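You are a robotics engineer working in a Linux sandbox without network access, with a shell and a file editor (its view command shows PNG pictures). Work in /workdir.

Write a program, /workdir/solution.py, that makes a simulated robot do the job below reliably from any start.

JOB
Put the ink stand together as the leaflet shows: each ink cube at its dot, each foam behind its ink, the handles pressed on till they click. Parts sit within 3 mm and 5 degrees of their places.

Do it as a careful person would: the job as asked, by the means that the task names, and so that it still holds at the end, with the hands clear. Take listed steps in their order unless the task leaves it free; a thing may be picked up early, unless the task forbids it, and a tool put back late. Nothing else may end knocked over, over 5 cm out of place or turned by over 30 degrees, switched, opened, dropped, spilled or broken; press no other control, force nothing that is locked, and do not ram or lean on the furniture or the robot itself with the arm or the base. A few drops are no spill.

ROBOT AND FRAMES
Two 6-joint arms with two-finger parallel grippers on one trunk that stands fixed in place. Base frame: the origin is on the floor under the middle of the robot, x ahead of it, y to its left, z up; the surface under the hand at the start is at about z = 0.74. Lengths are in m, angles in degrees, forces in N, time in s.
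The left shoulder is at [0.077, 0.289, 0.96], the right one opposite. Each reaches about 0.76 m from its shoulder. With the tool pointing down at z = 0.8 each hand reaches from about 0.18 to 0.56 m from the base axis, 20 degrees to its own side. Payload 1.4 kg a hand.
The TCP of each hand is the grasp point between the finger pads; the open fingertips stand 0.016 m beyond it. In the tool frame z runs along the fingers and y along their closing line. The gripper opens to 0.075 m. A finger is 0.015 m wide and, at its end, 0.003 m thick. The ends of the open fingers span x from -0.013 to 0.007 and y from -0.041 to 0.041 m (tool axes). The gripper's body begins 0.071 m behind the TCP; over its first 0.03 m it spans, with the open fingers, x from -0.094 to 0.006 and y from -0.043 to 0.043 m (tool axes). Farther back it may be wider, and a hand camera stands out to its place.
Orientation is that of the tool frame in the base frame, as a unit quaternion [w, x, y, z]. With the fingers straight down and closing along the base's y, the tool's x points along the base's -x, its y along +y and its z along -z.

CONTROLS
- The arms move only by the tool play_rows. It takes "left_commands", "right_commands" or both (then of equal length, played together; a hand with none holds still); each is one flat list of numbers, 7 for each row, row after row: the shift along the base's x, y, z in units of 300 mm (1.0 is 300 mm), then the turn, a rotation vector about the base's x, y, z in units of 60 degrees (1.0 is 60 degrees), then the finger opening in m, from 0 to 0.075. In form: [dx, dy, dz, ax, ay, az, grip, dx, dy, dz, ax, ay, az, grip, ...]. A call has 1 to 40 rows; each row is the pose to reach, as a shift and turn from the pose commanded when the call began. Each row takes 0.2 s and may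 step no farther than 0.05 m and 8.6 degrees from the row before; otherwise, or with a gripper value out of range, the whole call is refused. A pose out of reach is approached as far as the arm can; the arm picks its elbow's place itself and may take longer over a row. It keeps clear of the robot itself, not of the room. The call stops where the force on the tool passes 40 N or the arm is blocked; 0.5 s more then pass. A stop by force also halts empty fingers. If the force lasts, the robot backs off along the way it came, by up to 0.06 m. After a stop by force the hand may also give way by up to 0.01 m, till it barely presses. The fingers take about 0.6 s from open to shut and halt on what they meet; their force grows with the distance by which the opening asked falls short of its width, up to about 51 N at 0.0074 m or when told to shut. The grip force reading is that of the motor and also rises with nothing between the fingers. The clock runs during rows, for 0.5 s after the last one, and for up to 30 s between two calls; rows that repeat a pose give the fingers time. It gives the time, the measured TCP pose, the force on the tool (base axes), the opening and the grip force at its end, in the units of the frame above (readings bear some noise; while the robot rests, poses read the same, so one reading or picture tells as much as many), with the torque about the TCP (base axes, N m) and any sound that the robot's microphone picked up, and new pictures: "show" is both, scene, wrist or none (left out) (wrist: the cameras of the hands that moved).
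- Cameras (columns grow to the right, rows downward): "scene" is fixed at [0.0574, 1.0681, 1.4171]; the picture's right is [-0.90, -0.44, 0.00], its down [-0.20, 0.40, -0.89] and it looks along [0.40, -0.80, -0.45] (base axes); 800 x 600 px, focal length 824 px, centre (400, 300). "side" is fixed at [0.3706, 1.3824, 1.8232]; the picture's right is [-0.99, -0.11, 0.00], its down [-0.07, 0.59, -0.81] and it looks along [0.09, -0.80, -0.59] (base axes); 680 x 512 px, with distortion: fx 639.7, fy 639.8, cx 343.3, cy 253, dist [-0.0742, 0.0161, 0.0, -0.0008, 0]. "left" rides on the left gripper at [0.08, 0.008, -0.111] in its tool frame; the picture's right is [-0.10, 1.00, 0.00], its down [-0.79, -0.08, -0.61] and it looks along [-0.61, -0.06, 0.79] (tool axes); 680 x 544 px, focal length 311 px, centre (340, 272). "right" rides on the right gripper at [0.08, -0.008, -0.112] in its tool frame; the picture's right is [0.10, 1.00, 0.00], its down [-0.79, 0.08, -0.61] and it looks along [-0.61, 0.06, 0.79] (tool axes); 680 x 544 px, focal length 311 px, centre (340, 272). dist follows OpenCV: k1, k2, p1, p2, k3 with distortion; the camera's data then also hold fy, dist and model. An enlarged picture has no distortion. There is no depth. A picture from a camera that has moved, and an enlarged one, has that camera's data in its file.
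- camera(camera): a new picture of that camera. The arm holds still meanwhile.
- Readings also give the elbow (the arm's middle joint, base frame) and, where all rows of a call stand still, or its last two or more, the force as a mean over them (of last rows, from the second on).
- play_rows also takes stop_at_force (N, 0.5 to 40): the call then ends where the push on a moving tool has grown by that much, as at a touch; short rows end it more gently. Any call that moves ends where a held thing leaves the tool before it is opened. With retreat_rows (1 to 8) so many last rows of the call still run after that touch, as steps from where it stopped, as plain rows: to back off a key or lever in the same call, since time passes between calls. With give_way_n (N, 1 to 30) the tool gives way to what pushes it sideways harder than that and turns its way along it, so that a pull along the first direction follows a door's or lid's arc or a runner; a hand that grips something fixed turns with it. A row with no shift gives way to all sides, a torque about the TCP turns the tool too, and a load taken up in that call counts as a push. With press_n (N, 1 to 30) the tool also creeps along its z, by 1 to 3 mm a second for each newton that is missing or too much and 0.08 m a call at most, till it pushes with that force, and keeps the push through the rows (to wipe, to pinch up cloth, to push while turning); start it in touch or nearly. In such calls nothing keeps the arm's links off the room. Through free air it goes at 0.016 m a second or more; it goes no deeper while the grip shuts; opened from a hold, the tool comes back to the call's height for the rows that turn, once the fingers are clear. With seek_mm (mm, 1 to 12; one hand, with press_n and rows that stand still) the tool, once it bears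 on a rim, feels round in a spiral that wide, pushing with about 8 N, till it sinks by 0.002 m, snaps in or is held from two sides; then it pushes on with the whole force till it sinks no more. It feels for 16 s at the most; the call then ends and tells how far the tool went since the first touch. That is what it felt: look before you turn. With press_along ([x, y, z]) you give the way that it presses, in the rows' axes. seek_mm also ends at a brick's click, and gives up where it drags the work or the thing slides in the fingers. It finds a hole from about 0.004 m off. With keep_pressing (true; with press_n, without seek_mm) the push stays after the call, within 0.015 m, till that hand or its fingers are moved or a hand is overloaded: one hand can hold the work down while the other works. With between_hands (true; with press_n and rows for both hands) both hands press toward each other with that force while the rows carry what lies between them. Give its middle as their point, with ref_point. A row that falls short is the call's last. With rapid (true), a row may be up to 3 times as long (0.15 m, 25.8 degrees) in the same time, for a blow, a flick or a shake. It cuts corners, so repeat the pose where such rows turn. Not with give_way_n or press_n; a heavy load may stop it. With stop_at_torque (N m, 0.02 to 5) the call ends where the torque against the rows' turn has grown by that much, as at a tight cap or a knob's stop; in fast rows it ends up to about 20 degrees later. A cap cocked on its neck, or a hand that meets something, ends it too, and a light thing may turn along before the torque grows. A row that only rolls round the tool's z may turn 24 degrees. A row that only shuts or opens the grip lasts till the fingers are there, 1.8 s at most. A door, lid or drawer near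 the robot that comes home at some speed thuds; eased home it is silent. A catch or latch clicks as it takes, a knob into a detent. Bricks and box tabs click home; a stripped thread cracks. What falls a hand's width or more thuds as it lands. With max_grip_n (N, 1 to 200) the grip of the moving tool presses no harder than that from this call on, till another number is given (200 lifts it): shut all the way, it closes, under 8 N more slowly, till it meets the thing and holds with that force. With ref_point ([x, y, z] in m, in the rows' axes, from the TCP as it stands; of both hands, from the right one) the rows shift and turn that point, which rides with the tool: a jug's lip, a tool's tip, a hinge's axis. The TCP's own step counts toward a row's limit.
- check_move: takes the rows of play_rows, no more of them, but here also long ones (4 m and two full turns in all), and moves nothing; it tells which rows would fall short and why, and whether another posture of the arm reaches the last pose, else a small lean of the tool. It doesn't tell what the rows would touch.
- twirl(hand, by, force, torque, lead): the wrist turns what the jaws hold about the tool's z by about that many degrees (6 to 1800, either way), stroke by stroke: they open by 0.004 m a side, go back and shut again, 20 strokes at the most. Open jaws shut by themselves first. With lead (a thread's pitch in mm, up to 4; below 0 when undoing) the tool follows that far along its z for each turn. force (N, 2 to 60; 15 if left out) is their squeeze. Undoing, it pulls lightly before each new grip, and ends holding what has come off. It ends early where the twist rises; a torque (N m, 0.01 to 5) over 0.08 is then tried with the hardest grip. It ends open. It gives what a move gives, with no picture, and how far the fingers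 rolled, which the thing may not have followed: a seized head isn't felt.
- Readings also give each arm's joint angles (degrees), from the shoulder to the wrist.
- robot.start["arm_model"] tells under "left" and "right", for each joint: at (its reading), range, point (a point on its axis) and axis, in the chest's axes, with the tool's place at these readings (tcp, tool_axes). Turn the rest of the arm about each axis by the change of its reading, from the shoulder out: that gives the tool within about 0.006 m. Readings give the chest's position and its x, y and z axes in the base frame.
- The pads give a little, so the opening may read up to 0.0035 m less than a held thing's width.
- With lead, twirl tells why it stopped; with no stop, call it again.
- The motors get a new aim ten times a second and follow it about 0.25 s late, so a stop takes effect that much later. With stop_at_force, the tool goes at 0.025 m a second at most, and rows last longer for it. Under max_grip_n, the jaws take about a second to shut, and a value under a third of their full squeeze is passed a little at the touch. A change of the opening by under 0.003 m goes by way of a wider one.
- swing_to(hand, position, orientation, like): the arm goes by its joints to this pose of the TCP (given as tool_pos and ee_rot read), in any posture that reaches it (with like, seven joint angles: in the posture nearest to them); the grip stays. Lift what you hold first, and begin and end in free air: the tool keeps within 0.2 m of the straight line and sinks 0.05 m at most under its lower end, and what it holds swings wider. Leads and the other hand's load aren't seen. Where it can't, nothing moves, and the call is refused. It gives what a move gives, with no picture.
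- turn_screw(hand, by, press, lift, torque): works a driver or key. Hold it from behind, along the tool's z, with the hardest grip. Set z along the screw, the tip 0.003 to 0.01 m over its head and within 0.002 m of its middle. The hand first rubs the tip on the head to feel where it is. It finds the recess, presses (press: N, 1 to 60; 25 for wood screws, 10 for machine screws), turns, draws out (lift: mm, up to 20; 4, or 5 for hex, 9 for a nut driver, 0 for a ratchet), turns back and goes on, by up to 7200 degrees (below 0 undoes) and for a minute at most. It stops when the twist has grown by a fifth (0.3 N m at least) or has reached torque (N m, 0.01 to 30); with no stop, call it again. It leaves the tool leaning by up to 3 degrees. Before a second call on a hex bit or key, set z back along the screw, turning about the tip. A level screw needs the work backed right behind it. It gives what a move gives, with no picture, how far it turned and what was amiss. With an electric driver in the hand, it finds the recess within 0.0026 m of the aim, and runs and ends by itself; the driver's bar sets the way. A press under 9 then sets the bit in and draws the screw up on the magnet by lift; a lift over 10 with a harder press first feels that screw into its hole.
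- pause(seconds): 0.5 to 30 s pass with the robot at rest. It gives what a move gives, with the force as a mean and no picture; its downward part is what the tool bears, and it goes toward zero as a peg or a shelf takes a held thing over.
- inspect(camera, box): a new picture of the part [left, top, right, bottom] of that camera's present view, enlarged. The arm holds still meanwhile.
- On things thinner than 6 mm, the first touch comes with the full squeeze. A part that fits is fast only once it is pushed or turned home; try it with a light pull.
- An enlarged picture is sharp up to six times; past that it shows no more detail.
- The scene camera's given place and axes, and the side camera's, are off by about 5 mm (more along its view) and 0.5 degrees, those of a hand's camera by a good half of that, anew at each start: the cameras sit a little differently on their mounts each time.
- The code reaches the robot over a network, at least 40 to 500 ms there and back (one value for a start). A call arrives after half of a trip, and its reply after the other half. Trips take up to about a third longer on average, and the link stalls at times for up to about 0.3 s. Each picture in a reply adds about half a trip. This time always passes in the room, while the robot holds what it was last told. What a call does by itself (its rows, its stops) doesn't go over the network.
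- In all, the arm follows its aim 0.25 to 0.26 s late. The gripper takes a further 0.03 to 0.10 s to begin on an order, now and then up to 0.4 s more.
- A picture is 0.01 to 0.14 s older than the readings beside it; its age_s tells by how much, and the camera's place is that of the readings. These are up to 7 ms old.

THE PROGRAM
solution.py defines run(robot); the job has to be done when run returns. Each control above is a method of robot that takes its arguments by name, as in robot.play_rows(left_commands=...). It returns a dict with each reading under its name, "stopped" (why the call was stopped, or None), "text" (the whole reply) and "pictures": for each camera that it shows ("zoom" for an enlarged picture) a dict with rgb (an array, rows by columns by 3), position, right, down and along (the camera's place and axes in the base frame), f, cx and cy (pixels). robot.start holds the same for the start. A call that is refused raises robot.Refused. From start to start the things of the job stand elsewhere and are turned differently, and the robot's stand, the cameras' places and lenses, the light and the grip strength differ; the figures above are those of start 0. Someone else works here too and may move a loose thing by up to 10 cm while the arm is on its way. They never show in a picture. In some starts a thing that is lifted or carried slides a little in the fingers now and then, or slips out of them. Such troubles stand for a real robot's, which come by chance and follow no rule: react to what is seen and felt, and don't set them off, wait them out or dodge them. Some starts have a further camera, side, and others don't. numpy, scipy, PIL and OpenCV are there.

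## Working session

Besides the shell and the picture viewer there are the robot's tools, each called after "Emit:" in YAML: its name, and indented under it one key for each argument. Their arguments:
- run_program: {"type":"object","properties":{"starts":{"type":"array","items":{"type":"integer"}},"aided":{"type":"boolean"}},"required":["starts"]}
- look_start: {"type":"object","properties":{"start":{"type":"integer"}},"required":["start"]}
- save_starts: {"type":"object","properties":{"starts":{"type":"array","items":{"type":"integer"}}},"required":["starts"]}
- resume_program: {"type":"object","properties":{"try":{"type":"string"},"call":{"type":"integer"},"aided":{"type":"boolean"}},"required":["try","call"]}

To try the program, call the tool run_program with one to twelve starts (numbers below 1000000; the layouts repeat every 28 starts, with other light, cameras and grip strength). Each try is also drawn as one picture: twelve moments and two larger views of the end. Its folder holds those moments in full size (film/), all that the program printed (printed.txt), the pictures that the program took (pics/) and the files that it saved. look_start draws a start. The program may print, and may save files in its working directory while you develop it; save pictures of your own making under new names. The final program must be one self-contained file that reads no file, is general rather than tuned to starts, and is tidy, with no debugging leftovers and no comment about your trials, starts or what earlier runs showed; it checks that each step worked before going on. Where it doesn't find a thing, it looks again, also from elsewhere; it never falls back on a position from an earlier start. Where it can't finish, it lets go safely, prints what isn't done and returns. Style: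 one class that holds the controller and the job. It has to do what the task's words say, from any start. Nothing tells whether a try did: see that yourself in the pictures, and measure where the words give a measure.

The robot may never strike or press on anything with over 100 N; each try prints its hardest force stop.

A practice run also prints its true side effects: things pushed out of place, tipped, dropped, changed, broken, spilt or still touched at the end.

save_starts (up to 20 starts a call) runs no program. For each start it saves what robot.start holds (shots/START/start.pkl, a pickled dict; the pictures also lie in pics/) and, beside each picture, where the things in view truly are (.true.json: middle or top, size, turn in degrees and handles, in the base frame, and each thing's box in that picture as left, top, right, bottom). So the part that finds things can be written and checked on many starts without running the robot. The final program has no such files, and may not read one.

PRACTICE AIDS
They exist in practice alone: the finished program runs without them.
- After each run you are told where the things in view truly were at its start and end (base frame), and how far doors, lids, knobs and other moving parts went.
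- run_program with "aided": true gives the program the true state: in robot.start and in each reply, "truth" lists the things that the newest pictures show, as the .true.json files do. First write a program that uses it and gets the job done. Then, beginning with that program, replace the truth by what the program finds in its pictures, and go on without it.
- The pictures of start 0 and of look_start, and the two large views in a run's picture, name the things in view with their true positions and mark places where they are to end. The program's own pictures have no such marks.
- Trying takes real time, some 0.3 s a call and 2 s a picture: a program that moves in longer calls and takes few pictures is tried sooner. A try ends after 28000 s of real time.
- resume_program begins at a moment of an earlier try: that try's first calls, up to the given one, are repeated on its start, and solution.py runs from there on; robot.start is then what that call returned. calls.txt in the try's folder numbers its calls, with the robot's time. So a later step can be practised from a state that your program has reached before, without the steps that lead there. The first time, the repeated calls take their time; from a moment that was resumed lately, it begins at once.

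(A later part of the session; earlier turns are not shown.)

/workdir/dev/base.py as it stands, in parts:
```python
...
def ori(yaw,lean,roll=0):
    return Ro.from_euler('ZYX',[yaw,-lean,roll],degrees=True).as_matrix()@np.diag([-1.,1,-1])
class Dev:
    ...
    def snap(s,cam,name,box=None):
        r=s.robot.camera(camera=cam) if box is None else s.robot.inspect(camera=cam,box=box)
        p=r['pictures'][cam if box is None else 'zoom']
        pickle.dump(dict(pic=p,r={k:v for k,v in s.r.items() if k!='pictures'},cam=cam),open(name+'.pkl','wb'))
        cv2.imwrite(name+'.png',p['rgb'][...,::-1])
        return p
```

```bash
cd /workdir; head -c 9000 runs/004_start9/printed.txt | cut -c1-260
```

```text
/workdir/runs/004_start9 True 4.12.0 2.3.5
['Refused', 'start']
[0.57, 0.3, 0.85] left hand would fall short: row 1 (row 1: joint 4 at its end (1 is at the shoulder); short by 0.053 m and 0.0 degrees; no clear posture reaches the last pose from here; it does with the tool turned by [11.0, -11.0, 0.0] degrees about the base
[0.58, 0.3, 0.8] left hand would fall short: row 1 (row 1: joint 4 at its end (1 is at the shoulder); short by 0.05 m and 0.0 degrees; no clear posture reaches the last pose from here; it does with the tool turned by [11.0, -11.0, 0.0] degrees about the base a
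[0.605, 0.277, 0.8] left hand would fall short: row 1 (row 1: joint 4 at its end (1 is at the shoulder); short by 0.04 m and 9.0 degrees; no clear posture reaches the last pose from here; it does with the tool turned by [11.0, -11.0, 0.0] degrees about the bas
[0.605, 0.277, 0.8] left hand would fall short: row 1 (row 1: joint 4 at its end (1 is at the shoulder); short by 0.114 m and 28.0 degrees; no clear posture reaches the last pose from here; it does with the tool turned by [0.0, -15.0, 0.0] degrees about the ba
[0.605, 0.277, 0.8] every row is in reach ['stopped', 'text', 'every row is in reach', 'pictures']
[0.53, -0.055, 0.85] every row is in reach ['stopped', 'text', 'every row is in reach', 'pictures']
t=4.9 left cmd [0.3  0.3  0.97] err [ 2.5  1.4 -1. ] [ 0.5 -0.1  0.1] F [2.0, 0.0, 0.6] q [0.0, 3.1, 0.0, 103.9, 72.9, 90.4, 0.0] op 0.0749 None
t=7.4 right cmd [ 0.48 -0.03  0.9 ] err [-29.  -22.6  18.2] [ 1.8 -3.2  0.1] F [-5.7, -3.8, -3.8] q [29.6, 55.7, 0.0, 36.2, 84.4, 90.0, 29.5] op 0.0749 None
time_s: 7.4
left_tool_pos: [0.3024, 0.3014, 0.969]
left_ee_rot: [0.001, -0.001, 1.0, 0.004]
left_wrist_force: [1.1, -0.2, -0.3]
left_wrist_torque: [0.03, -0.02, 0.05]
left_opening: 0.0749
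left_finger_force: 0.1
left_joint angles: [0.0, 3.1, 0.0, 103.9, 72.9, 90.4, 0.0]
left_elbow: [0.0939, 0.3001, 1.224]
right_tool_pos: [0.451, -0.0526, 0.9182]
right_ee_rot: [0.028, -0.001, 0.999, 0.016]
right_wrist_force: [-5.7, -3.8, -3.8]
right_wrist_torque: [0.19, -0.31, 0.03]
right_opening: 0.0749
right_finger_force: 0.0
right_joint angles: [29.6, 55.7, 0.0, 36.2, 84.4, 90.0, 29.5]
right_elbow: [0.2669, -0.1819, 1.1089]
right hand out of reach, approached as far as the arm can: row 8 (row 8: joint 4 at its end (1 is at the shoulder); short by 0.029 m and 0.0 degrees)
right joints allow a turn about the tool's z of: [90.0, -10.0]
chest position: [-0.0001, 0.0002, 0.96]
chest axes: [[1.0, 0.0, 0.0], [0.0, 1.0, 0.0], [0.0, 0.0, 1.0]]
t=10.5 right cmd [ 0.47 -0.01  0.83] err [-43.  -29.4  17.2] [-0.2  0.4  0.3] F [2.0, 1.6, 0.7] q [36.5, 37.2, 0.0, 85.3, 41.6, 101.6, 34.5] op 0.0749 None
t=13.1 right cmd [0.465 0.1   0.82 ] err [-43.9 -29.3  23.8] [ 0.  -0.   0.3] F [-1.6, -2.2, 0.7] q [50.8, 44.9, 0.0, 75.9, 35.2, 116.3, 44.8] op 0.0749 None
t=16.1 right cmd [0.53 0.1  0.87] err [-45.7 -29.1  18. ] [-0.2  0.1  0.1] F [-0.3, -0.4, -0.9] q [41.4, 38.7, 0.0, 82.6, 13.9, 91.0, 1.0] op 0.0749 None
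t=19.9 right cmd [ 0.5 -0.2  0.9] err [-42.  -27.6  23.4] [ 0.3 -0.6  0.2] F [-2.0, -1.3, 0.3] q [9.2, 40.9, 0.0, 61.7, 76.7, 89.8, 9.1] op 0.0749 None
t=22.6 right cmd [ 0.47 -0.2   0.83] err [-41.3 -29.1  20.4] [ 0.2 -0.   0. ] F [2.8, 0.1, -0.4] q [11.3, 20.3, 0.0, 111.0, 29.1, 93.6, 10.6] op 0.0749 None
t=24.7 right cmd [ 0.471 -0.2    0.83 ] err [-42.3 -29.1  20.3] [ 0.2 -0.   0. ] F [1.2, 0.7, -0.1] q [11.3, 20.3, 0.0, 111.0, 29.1, 93.6, 10.6] op 0.0749 None
t=26.0 right cmd [ 0.472 -0.2    0.83 ] err [-43.3 -29.4  20.3] [ 0.2 -0.   0. ] F [0.7, 1.1, -0.4] q [11.2, 20.3, 0.0, 111.0, 29.1, 93.6, 10.5] op 0.0749 None
t=27.4 right cmd [ 0.473 -0.2    0.83 ] err [-44.3 -29.3  20.2] [ 0.2 -0.   0. ] F [0.3, 0.0, 0.5] q [11.2, 20.3, 0.0, 111.0, 29.1, 93.6, 10.5] op 0.0749 None
t=28.6 right cmd [ 0.474 -0.2    0.83 ] err [-44.2 -29.3  21. ] [ 0.2 -0.3  0. ] F [-1.2, 0.4, -0.1] q [11.2, 20.3, 0.0, 110.8, 29.1, 93.6, 10.5] op 0.0749 None
t=29.9 right cmd [ 0.475 -0.2    0.83 ] err [-44.4 -29.4  21.5] [ 0.3 -0.3  0.2] F [-1.1, -1.0, -0.6] q [11.2, 20.3, 0.0, 110.6, 29.1, 93.6, 10.5] op 0.0749 None
t=31.2 right cmd [ 0.476 -0.2    0.83 ] err [-44.  -29.5  21.6] [ 0.2 -0.3  0. ] F [-1.3, 0.0, 0.1] q [11.1, 20.5, 0.0, 110.3, 29.2, 93.6, 10.5] op 0.0749 None
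t=32.6 right cmd [ 0.475 -0.2    0.83 ] err [-43.  -29.5  21.6] [ 0.2 -0.3  0. ] F [0.2, 0.3, -0.3] q [11.1, 20.5, 0.0, 110.3, 29.2, 93.6, 10.5] op 0.0749 None
t=34.0 right cmd [ 0.474 -0.2    0.83 ] err [-42.9 -29.4  20.9] [ 0.2 -0.1  0. ] F [1.0, -0.4, 0.9] q [11.2, 20.5, 0.0, 110.5, 29.1, 93.6, 10.5] op 0.0749 None
t=35.4 right cmd [ 0.473 -0.2    0.83 ] err [-43.3 -29.2  20. ] [ 0.2 -0.   0. ] F [1.7, 0.5, -0.8] q [11.2, 20.5, 0.0, 110.7, 29.1, 93.6, 10.5] op 0.0749 None
t=36.7 right cmd [ 0.472 -0.2    0.83 ] err [-43.6 -29.5  20. ] [0.2 0.1 0. ] F [1.4, 0.0, -0.1] q [11.2, 20.3, 0.0, 111.0, 29.1, 93.6, 10.5] op 0.0749 None
t=38.0 right cmd [ 0.471 -0.2    0.83 ] err [-43.2 -29.4  19.8] [0.2 0.1 0. ] F [2.2, 0.5, 0.0] q [11.2, 20.2, 0.0, 111.2, 29.0, 93.6, 10.6] op 0.0749 None
t=39.3 right cmd [ 0.47 -0.2   0.83] err [-44.1 -29.4  19.4] [0.2 0.1 0. ] F [0.2, 0.4, 0.5] q [11.3, 19.9, 0.0, 111.7, 28.9, 93.6, 10.6] op 0.0749 None
t=40.7 right cmd [ 0.47  -0.199  0.83 ] err [-44.1 -30.1  19.5] [0.2 0.1 0.2] F [1.5, -1.0, -1.0] q [11.3, 19.9, 0.0, 111.7, 28.9, 93.6, 10.6] op 0.0749 None
t=42.0 right cmd [ 0.47  -0.198  0.83 ] err [-44.4 -29.9  19.6] [0.2 0.1 0.2] F [1.3, 0.5, -0.1] q [11.5, 19.9, 0.0, 111.7, 28.9, 93.6, 10.7] op 0.0749 None
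t=43.3 right cmd [ 0.47  -0.197  0.83 ] err [-44.6 -29.6  19.8] [0.2 0.1 0.2] F [-0.4, -0.6, -0.7] q [11.7, 19.9, 0.0, 111.7, 28.9, 93.7, 10.9] op 0.0749 None
t=44.6 right cmd [ 0.47  -0.196  0.83 ] err [-44.4 -28.9  20. ] [ 0.3 -0.   0.2] F [0.3, 0.5, -0.6] q [12.0, 19.9, 0.0, 111.6, 28.9, 93.7, 11.2] op 0.0749 None
t=46.1 right cmd [ 0.47  -0.195  0.83 ] err [-44.6 -28.7  19.8] [ 0.3 -0.   0.2] F [-0.4, -0.7, -0.2] q [12.2, 19.9, 0.0, 111.6, 28.9, 93.8, 11.3] op 0.0749 None
t=47.4 right cmd [ 0.47  -0.194  0.83 ] err [-44.9 -29.5  20. ] [0.3 0.1 0.3] F [0.3, 0.2, -1.0] q [12.2, 19.9, 0.0, 111.5, 29.0, 93.8, 11.3] op 0.0749 None
t=48.7 right cmd [ 0.47  -0.195  0.83 ] err [-44.7 -28.7  19.9] [0.3 0.1 0.2] F [0.2, -1.4, 0.0] q [12.2, 19.9, 0.0, 111.6, 29.0, 93.8, 11.3] op 0.0749 None
t=50.0 right cmd [ 0.47  -0.196  0.83 ] err [-44.7 -28.3  20.1] [0.3 0.1 0.1] F [1.2, 0.5, -0.2] q [12.1, 19.9, 0.0, 111.6, 29.0, 93.8, 11.3] op 0.0749 None
t=51.4 right cmd [ 0.47  -0.197  0.83 ] err [-44.4 -28.   20. ] [0.3 0.1 0.1] F [0.2, 0.1, -0.2] q [12.0, 19.9, 0.0, 111.6, 29.0, 93.8, 11.2] op 0.0749 None
t=52.7 right cmd [ 0.47  -0.198  0.83 ] err [-44.5 -27.   20. ] [0.3 0.1 0.1] F [0.1, -0.4, 1.1] q [12.0, 19.9, 0.0, 111.6, 29.0, 93.8, 11.2] op 0.0749 None
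t=54.0 right cmd [ 0.47  -0.199  0.83 ] err [-44.5 -26.9  19.8] [0.2 0.1 0.2] F [1.7, 0.9, -0.4] q [11.8, 19.9, 0.0, 111.6, 29.0, 93.8, 11.1] op 0.0749 None
t=55.3 right cmd [ 0.47 -0.2   0.83] err [-44.3 -28.1  20. ] [0.1 0.1 0.1] F [1.1, -0.2, -0.4] q [11.5, 19.9, 0.0, 111.6, 28.9, 93.8, 10.8] op 0.0749 None
t=56.7 right cmd [ 0.47  -0.2    0.831] err [-44.2 -28.1  19.2] [0.1 0.1 0.1] F [0.8, 0.2, -0.3] q [11.5, 19.8, 0.0, 111.6, 29.0, 93.8, 10.8] op 0.0749 None
t=58.0 right cmd [ 0.47  -0.2    0.832] err [-44.4 -28.   18.7] [0.1 0.1 0.1] F [1.3, 0.2, -0.6] q [11.5, 19.8, 0.0, 111.5, 29.2, 93.8, 10.8] op 0.0749 None
t=59.2 right cmd [ 0.47  -0.2    0.833] err [-44.2 -28.1  18.2] [0.1 0.1 0.1] F [0.9, -0.1, -0.9] q [11.5, 19.7, 0.0, 111.4, 29.2, 93.8, 10.8] op 0.0749 None
t=60.6 right cmd [ 0.47  -0.2    0.834] err [-44.4 -28.1  17.7] [0.1 0.2 0.1] F [-0.5, 1.0, -1.1] q [11.5, 19.7, 0.0, 111.3, 29.5, 93.8, 10.8] op 0.0749 None
t=61.9 right cmd [ 0.47  -0.2    0.835] err [-44.6 -28.2  18.5] [0.1 0.2 0.1] F [0.2, 0.0, -0.1] q [11.5, 19.5, 0.0, 111.2, 29.9, 93.8, 10.8] op 0.0749 None
t=63.3 right cmd [ 0.47  -0.2    0.836] err [-44.9 -28.1  18. ] [0.1 0.3 0.1] F [-0.5, -0.7, -0.7] q [11.6, 19.4, 0.0, 111.1, 30.1, 93.8, 10.8] op 0.0749 None
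t=64.5 right cmd [ 0.47  -0.2    0.835] err [-44.7 -28.5  18.9] [0.1 0.2 0.1] F [-0.8, 0.7, -1.1] q [11.5, 19.4, 0.0, 111.1, 30.0, 93.7, 10.7] op 0.0749 None
t=65.8 right cmd [ 0.47  -0.2    0.834] err [-44.4 -28.1  20. ] [0.1 0.1 0.1] F [1.3, -0.1, 0.1] q [11.5, 19.4, 0.0, 111.1, 29.9, 93.8, 10.8] op 0.0749 None
t=67.1 right cmd [ 0.47  -0.2    0.833] err [-44.  -28.3  20.8] [ 0.1 -0.   0.1] F [0.7, 1.1, 0.6] q [11.5, 19.4, 0.0, 111.2, 29.7, 93.8, 10.8] op 0.0749 None
t=68.4 right cmd [ 0.47  -0.2    0.832] err [-43.9 -28.4  21.8] [ 0.1 -0.   0.1] F [1.0, 0.6, 0.5] q [11.5, 19.4, 0.0, 111.2, 29.6, 93.7, 10.7] op 0.0749 None
t=69.8 right cmd [ 0.47  -0.
```

```bash
cd /workdir; cat > dev/mont.py <<'E'
import sys,cv2,numpy as np
out,cols,scale=sys.argv[1],int(sys.argv[2]),float(sys.argv[3])
ims=[cv2.imread(f) for f in sys.argv[4:]]
h,w=int(ims[0].shape[0]*scale),int(ims[0].shape[1]*scale)
rows=(len(ims)+cols-1)//cols
W=np.zeros((rows*h,cols*w,3),np.uint8)
for i,(m,f) in enumerate(zip(ims,sys.argv[4:])):
    m=cv2.resize(m,(w,h),interpolation=cv2.INTER_AREA)
    cv2.putText(m,f.split('/')[-1][:-4],(4,14),0,0.5,(0,255,255),1)
    W[i//cols*h:(i//cols+1)*h,i%cols*w:(i%cols+1)*w]=m
cv2.imwrite(out,W)
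E
cd runs/004_start9; python3 ../../dev/mont.py ../../pics/m.png 2 1 a1.png a2.png a3.png a5.png b0.png b2.png
```

```text
(no output)
```

View /workdir/pics/m.png

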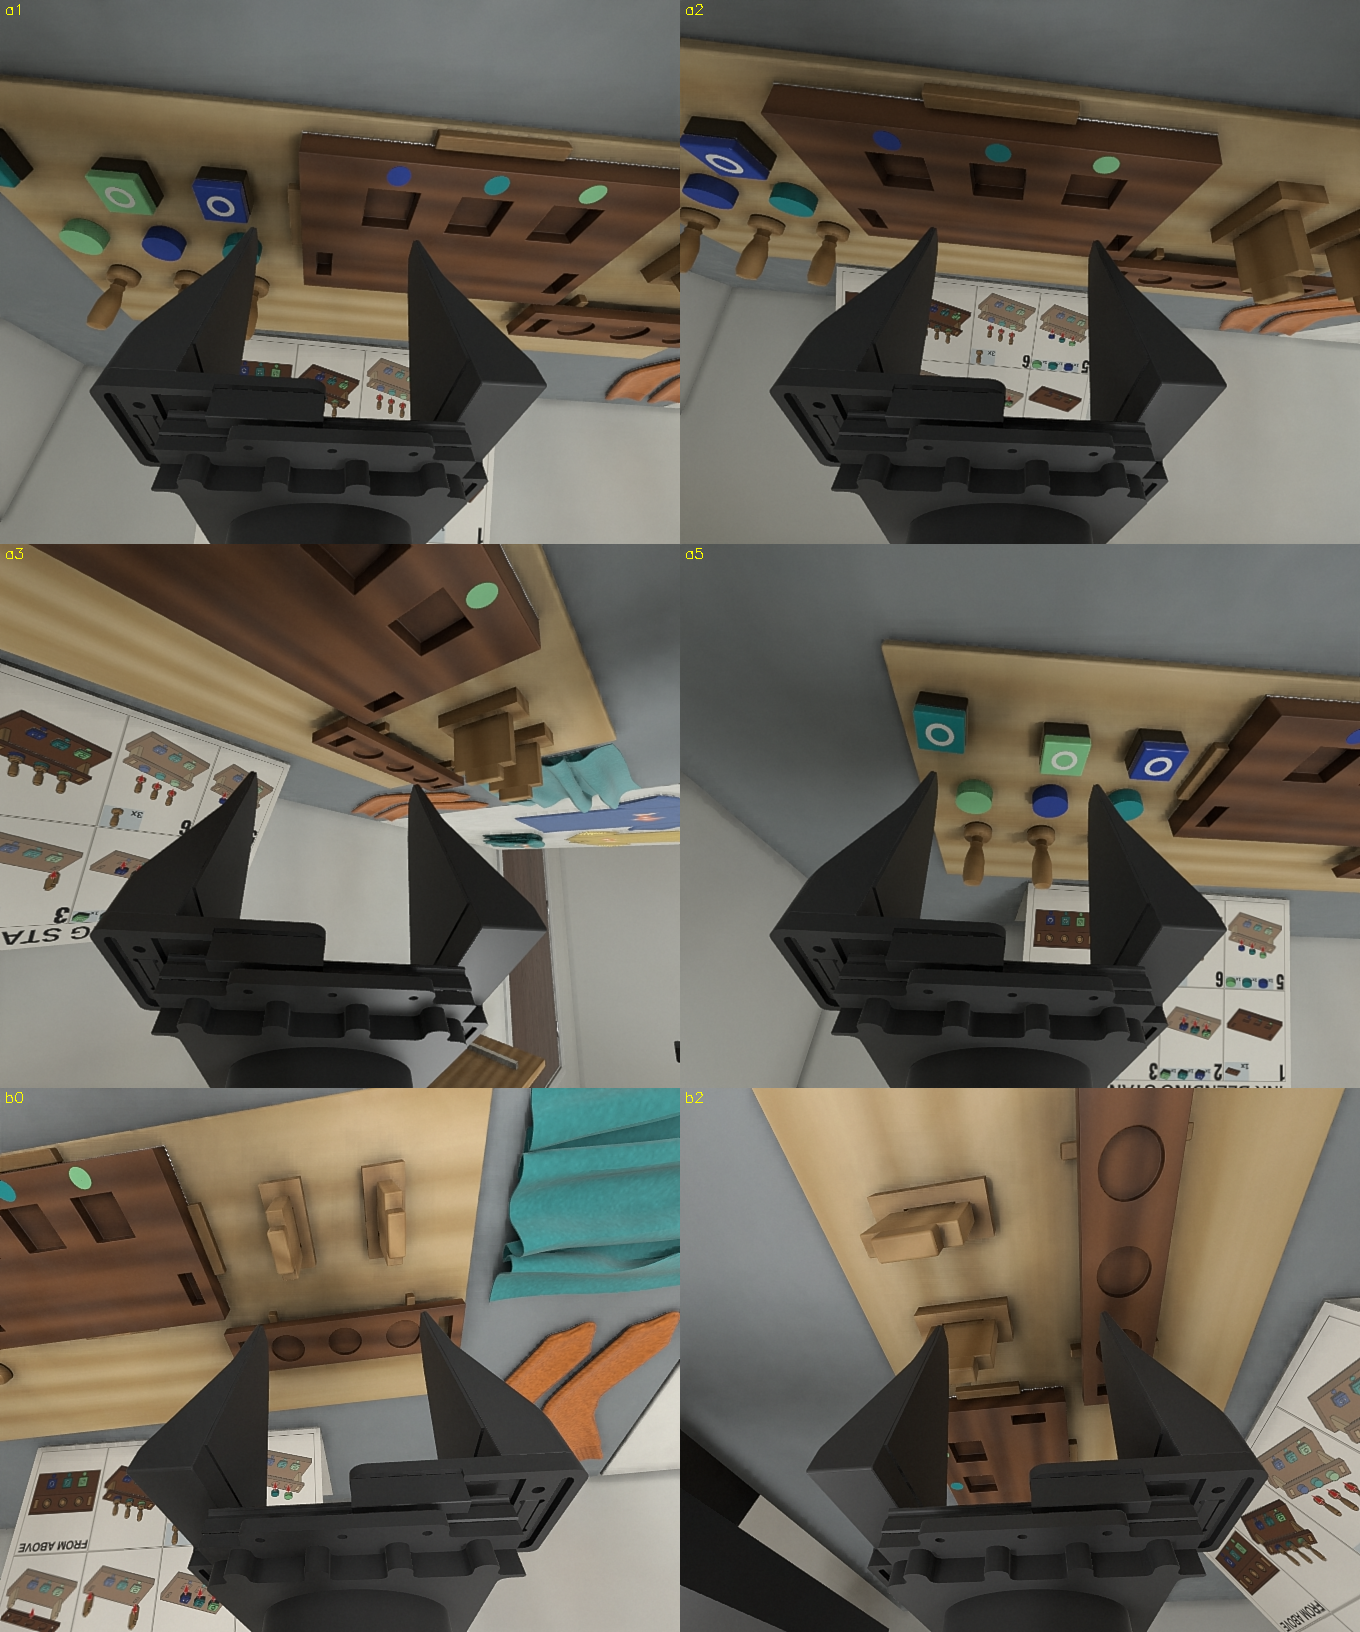

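View /workdir/runs/004_start9/b1z.png

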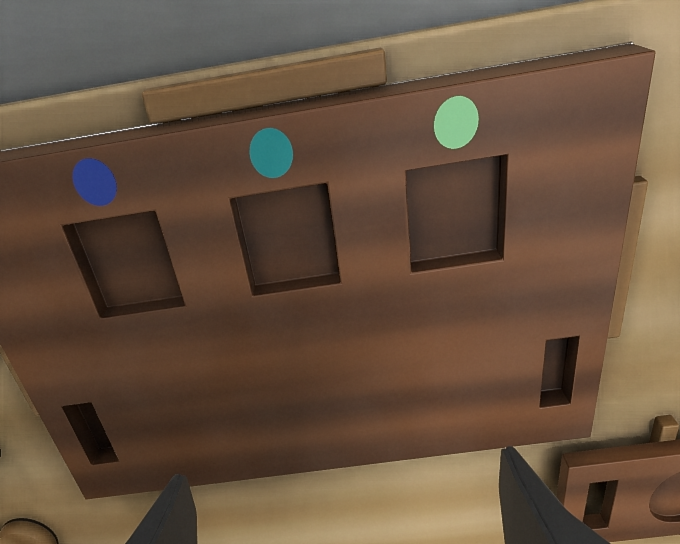

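```bash
cd /workdir/dev; cat > m1.py <<'E'
import numpy as np,pickle,json
from scipy.spatial.transform import Rotation as Ro
from scipy.optimize import least_squares
d=pickle.load(open('../runs/004_start9/b1z.pkl','rb'));p=d['pic']
R0=np.array([p['right'],p['down'],p['along']]).T;t0=np.array(p['position'])
def proj(P,x):
    R=Ro.from_rotvec(x[:3]).as_matrix()@R0;t=t0+x[3:6]
    c=(np.array(P)+[0.492,0.045,0.771]-t)@R
    return c[:,:2]/c[:,2:]*p['f']+[p['cx']-.5,p['cy']-.5]
uv=[(654,51),(591,437),(85,498),(63,225),(156,211),(185,305),(101,317),(230,198),(328,183),(341,282),(252,295),(405,171),(508,154),(503,259),(411,272),(63,406),(92,403),(118,461),(91,464),(546,340),(579,336),(570,404),(540,407),(94,182),(271,153),(456,122)]
def model(g):
    px,pitch,ph,sx,sy,sa,sb,dx=g
    P=[(-.07,.12),(.07,.12),(.07,-.12)]
    for k in(-1,0,1): P+=[(px-ph,k*pitch-ph),(px-ph,k*pitch+ph),(px+ph,k*pitch+ph),(px+ph,k*pitch-ph)]
    for k in(-1,1): P+=[(sx-sa,k*sy-sb),(sx-sa,k*sy+sb),(sx+sa,k*sy+sb),(sx+sa,k*sy-sb)]
    for k in(-1,0,1): P+=[(dx,k*pitch)]
    return np.c_[P,np.zeros(len(P))]
s=least_squares(lambda x:(proj(model(x[6:]),x)-uv).ravel(),np.r_[np.zeros(6),-.03,.055,.017,.04,.1,.016,.007,-.06])
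print(np.round(np.degrees(s.x[:3]),2),np.round(s.x[3:]*1000,2),np.std(s.fun))
E
python3 m1.py; grep -n "twirl\|\"a0z\"" ../runs/004_start9/calls.txt | head -2; head -8 ../runs/004_start9/printed.txt | cut -c150-500
```

```text
[ 0.96 -0.52 -2.07] [ -2.63  -0.26   1.87 -31.92  60.28  16.84  35.27 102.37  15.49   6.48
 -60.07] 0.5342826338731451


ture reaches the last pose from here; it does with the tool turned by [11.0, -11.0, 0.0] degrees about the base axes) ['stopped', 'text', 'left hand would fall short', 'pictures']
re reaches the last pose from here; it does with the tool turned by [11.0, -11.0, 0.0] degrees about the base axes) ['stopped', 'text', 'left hand would fall short', 'pictures']
sture reaches the last pose from here; it does with the tool turned by [11.0, -11.0, 0.0] degrees about the base axes) ['stopped', 'text', 'left hand would fall short', 'pictures']
posture reaches the last pose from here; it does with the tool turned by [0.0, -15.0, 0.0] degrees about the base axes) ['stopped', 'text', 'left hand would fall short', 'pictures']
```

```bash
cd /workdir/dev; cat > e2.py <<'E'
def run(robot):
    d=Dev(robot)
    def go(*a,**k): d.go(*a,quiet=True,**k); t=d.r['text']; print('OUT OF REACH',a[:2]) if 'out of reach' in t else None
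    def snaps(h,name,boxes=()):
        d.snap(h,name)
        for i,b in enumerate(boxes): d.snap(h,f'{name}_z{i}',b)
    go('left',[0.3,0.3,0.97],ori(0,0))
    go('right',[0.28,-0.15,0.85],ori(0,0))
    for g in (0.075,0.05,0.03,0.012):
        go('right',[0.28,-0.15,0.85],ori(0,0),grip=g,hold=4)
        snaps('right',f'fr{int(g*1000)}',[[225,190,455,374]])
    go('right',[0.28,-0.15,0.85],ori(0,0),grip=0.075,hold=4)
    # left camera looks at the right gripper
    go('right',[0.40,-0.05,0.85],ori(0,0))
    go('left',[0.40,0.12,0.87],ori(-90,35))
    snaps('left','gr')
    go('left',[0.3,0.3,0.97],ori(0,0))
    go('right',[0.44,-0.02,0.84],ori(0,8)); snaps('right','p0',[[280,80,620,352]])
    go('right',[0.46,-0.16,0.81],ori(0,15)); snaps('right','p1',[[230,110,460,294]])
    go('right',[0.53,-0.17,0.84],ori(20,25)); snaps('right','p2',[[230,110,460,294]])
    go('right',[0.54,-0.198,0.83],ori(0,40)); snaps('right','p3',[[230,110,460,294]])
    go('right',[0.3,-0.3,0.95],ori(0,0))
    go('left',[0.42,0.285,0.84],ori(0,25)); snaps('left','q0',[[170,60,510,332]])
    go('left',[0.42,0.285,0.90],ori(0,25))
    go('left',[0.48,0.39,0.90],ori(-90,25))
    go('left',[0.48,0.39,0.83],ori(-90,35)); snaps('left','q1',[[230,110,460,294]])
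    go('left',[0.48,0.39,0.93],ori(-90,25))
    go('left',[0.57,0.277,0.90],ori(0,18)); snaps('left','q2',[[130,0,550,336]])
    go('left',[0.59,0.277,0.86],ori(0,18)); snaps('left','q3',[[130,0,550,336]])
    go('left',[0.47,0.08,0.85],ori(0,5)); snaps('left','q4',[[130,0,550,336]])
    go('left',[0.52,0.14,0.82],ori(0,15)); snaps('left','q5',[[230,110,460,294]])
    go('left',[0.28,0.15,0.88],ori(0,0))
    for g in (0.075,0.03):
        go('left',[0.28,0.15,0.85],ori(0,0),grip=g,hold=4)
        snaps('left',f'fl{int(g*1000)}',[[225,190,455,374]])
E
cat base.py e2.py > ../solution.py
```

```text
(no output)
```

Emit:
run_program:
  starts: [15]

```text
start 15: the program ran to its end; ended at 63 s after 60 calls; force stops 0; side effects: none; picture: runs/005_start15/film.png
truly, at the start (base frame, m): beech upright middle [0.49, 0.245, 0.785], turned -90.0 degrees; beech upright middle [0.49, 0.325, 0.785], turned -90.0 degrees; well bar middle [0.605, 0.277, 0.765], turned -90.0 degrees; mint green ink cube middle [0.47, -0.198, 0.76], turned -90.0 degrees; mint green blending foam middle [0.533, -0.252, 0.756], turned 13.0 degrees; teal ink cube middle [0.47, -0.266, 0.76], turned -90.0 degrees; teal blending foam middle [0.535, -0.13, 0.756], turned -90.0 degrees; blue ink cube middle [0.47, -0.13, 0.76], turned -90.0 degrees; blue blending foam middle [0.535, -0.198, 0.756], turned -90.0 degrees; beech handle middle [0.6, -0.13, 0.78], turned -90.0 degrees; beech handle middle [0.6, -0.198, 0.78], turned -90.0 degrees; beech handle middle [0.6, -0.266, 0.78], turned -90.0 degrees; ink stand base middle [0.492, 0.045, 0.76], turned -90.0 degrees; ink project board middle [0.565, 0.045, 0.751], turned -90.0 degrees
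truly, at the end (base frame, m): beech upright middle [0.49, 0.245, 0.785], turned -90.0 degrees; beech upright middle [0.49, 0.325, 0.785], turned -90.0 degrees; well bar middle [0.605, 0.277, 0.765], turned -90.0 degrees; mint green ink cube middle [0.47, -0.198, 0.76], turned -90.0 degrees; mint green blending foam middle [0.533, -0.252, 0.756], turned 13.0 degrees; teal ink cube middle [0.47, -0.266, 0.76], turned -90.0 degrees; teal blending foam middle [0.535, -0.13, 0.756], turned -90.0 degrees; blue ink cube middle [0.47, -0.13, 0.76], turned -90.0 degrees; blue blending foam middle [0.535, -0.198, 0.756], turned -90.0 degrees; beech handle middle [0.6, -0.13, 0.78], turned -90.0 degrees; beech handle middle [0.6, -0.198, 0.78], turned -90.0 degrees; beech handle middle [0.6, -0.266, 0.78], turned -90.0 degrees; ink stand base middle [0.492, 0.045, 0.76], turned -90.0 degrees; ink project board middle [0.565, 0.045, 0.751], turned -90.0 degrees
```

```bash
cd /workdir/runs/005_start15; python3 ../../dev/mont.py ../../pics/m.png 2 1 fr30.png fr30_z0.png gr.png p1_z0.png p3_z0.png q1_z0.png
```

```text
(no output)
```

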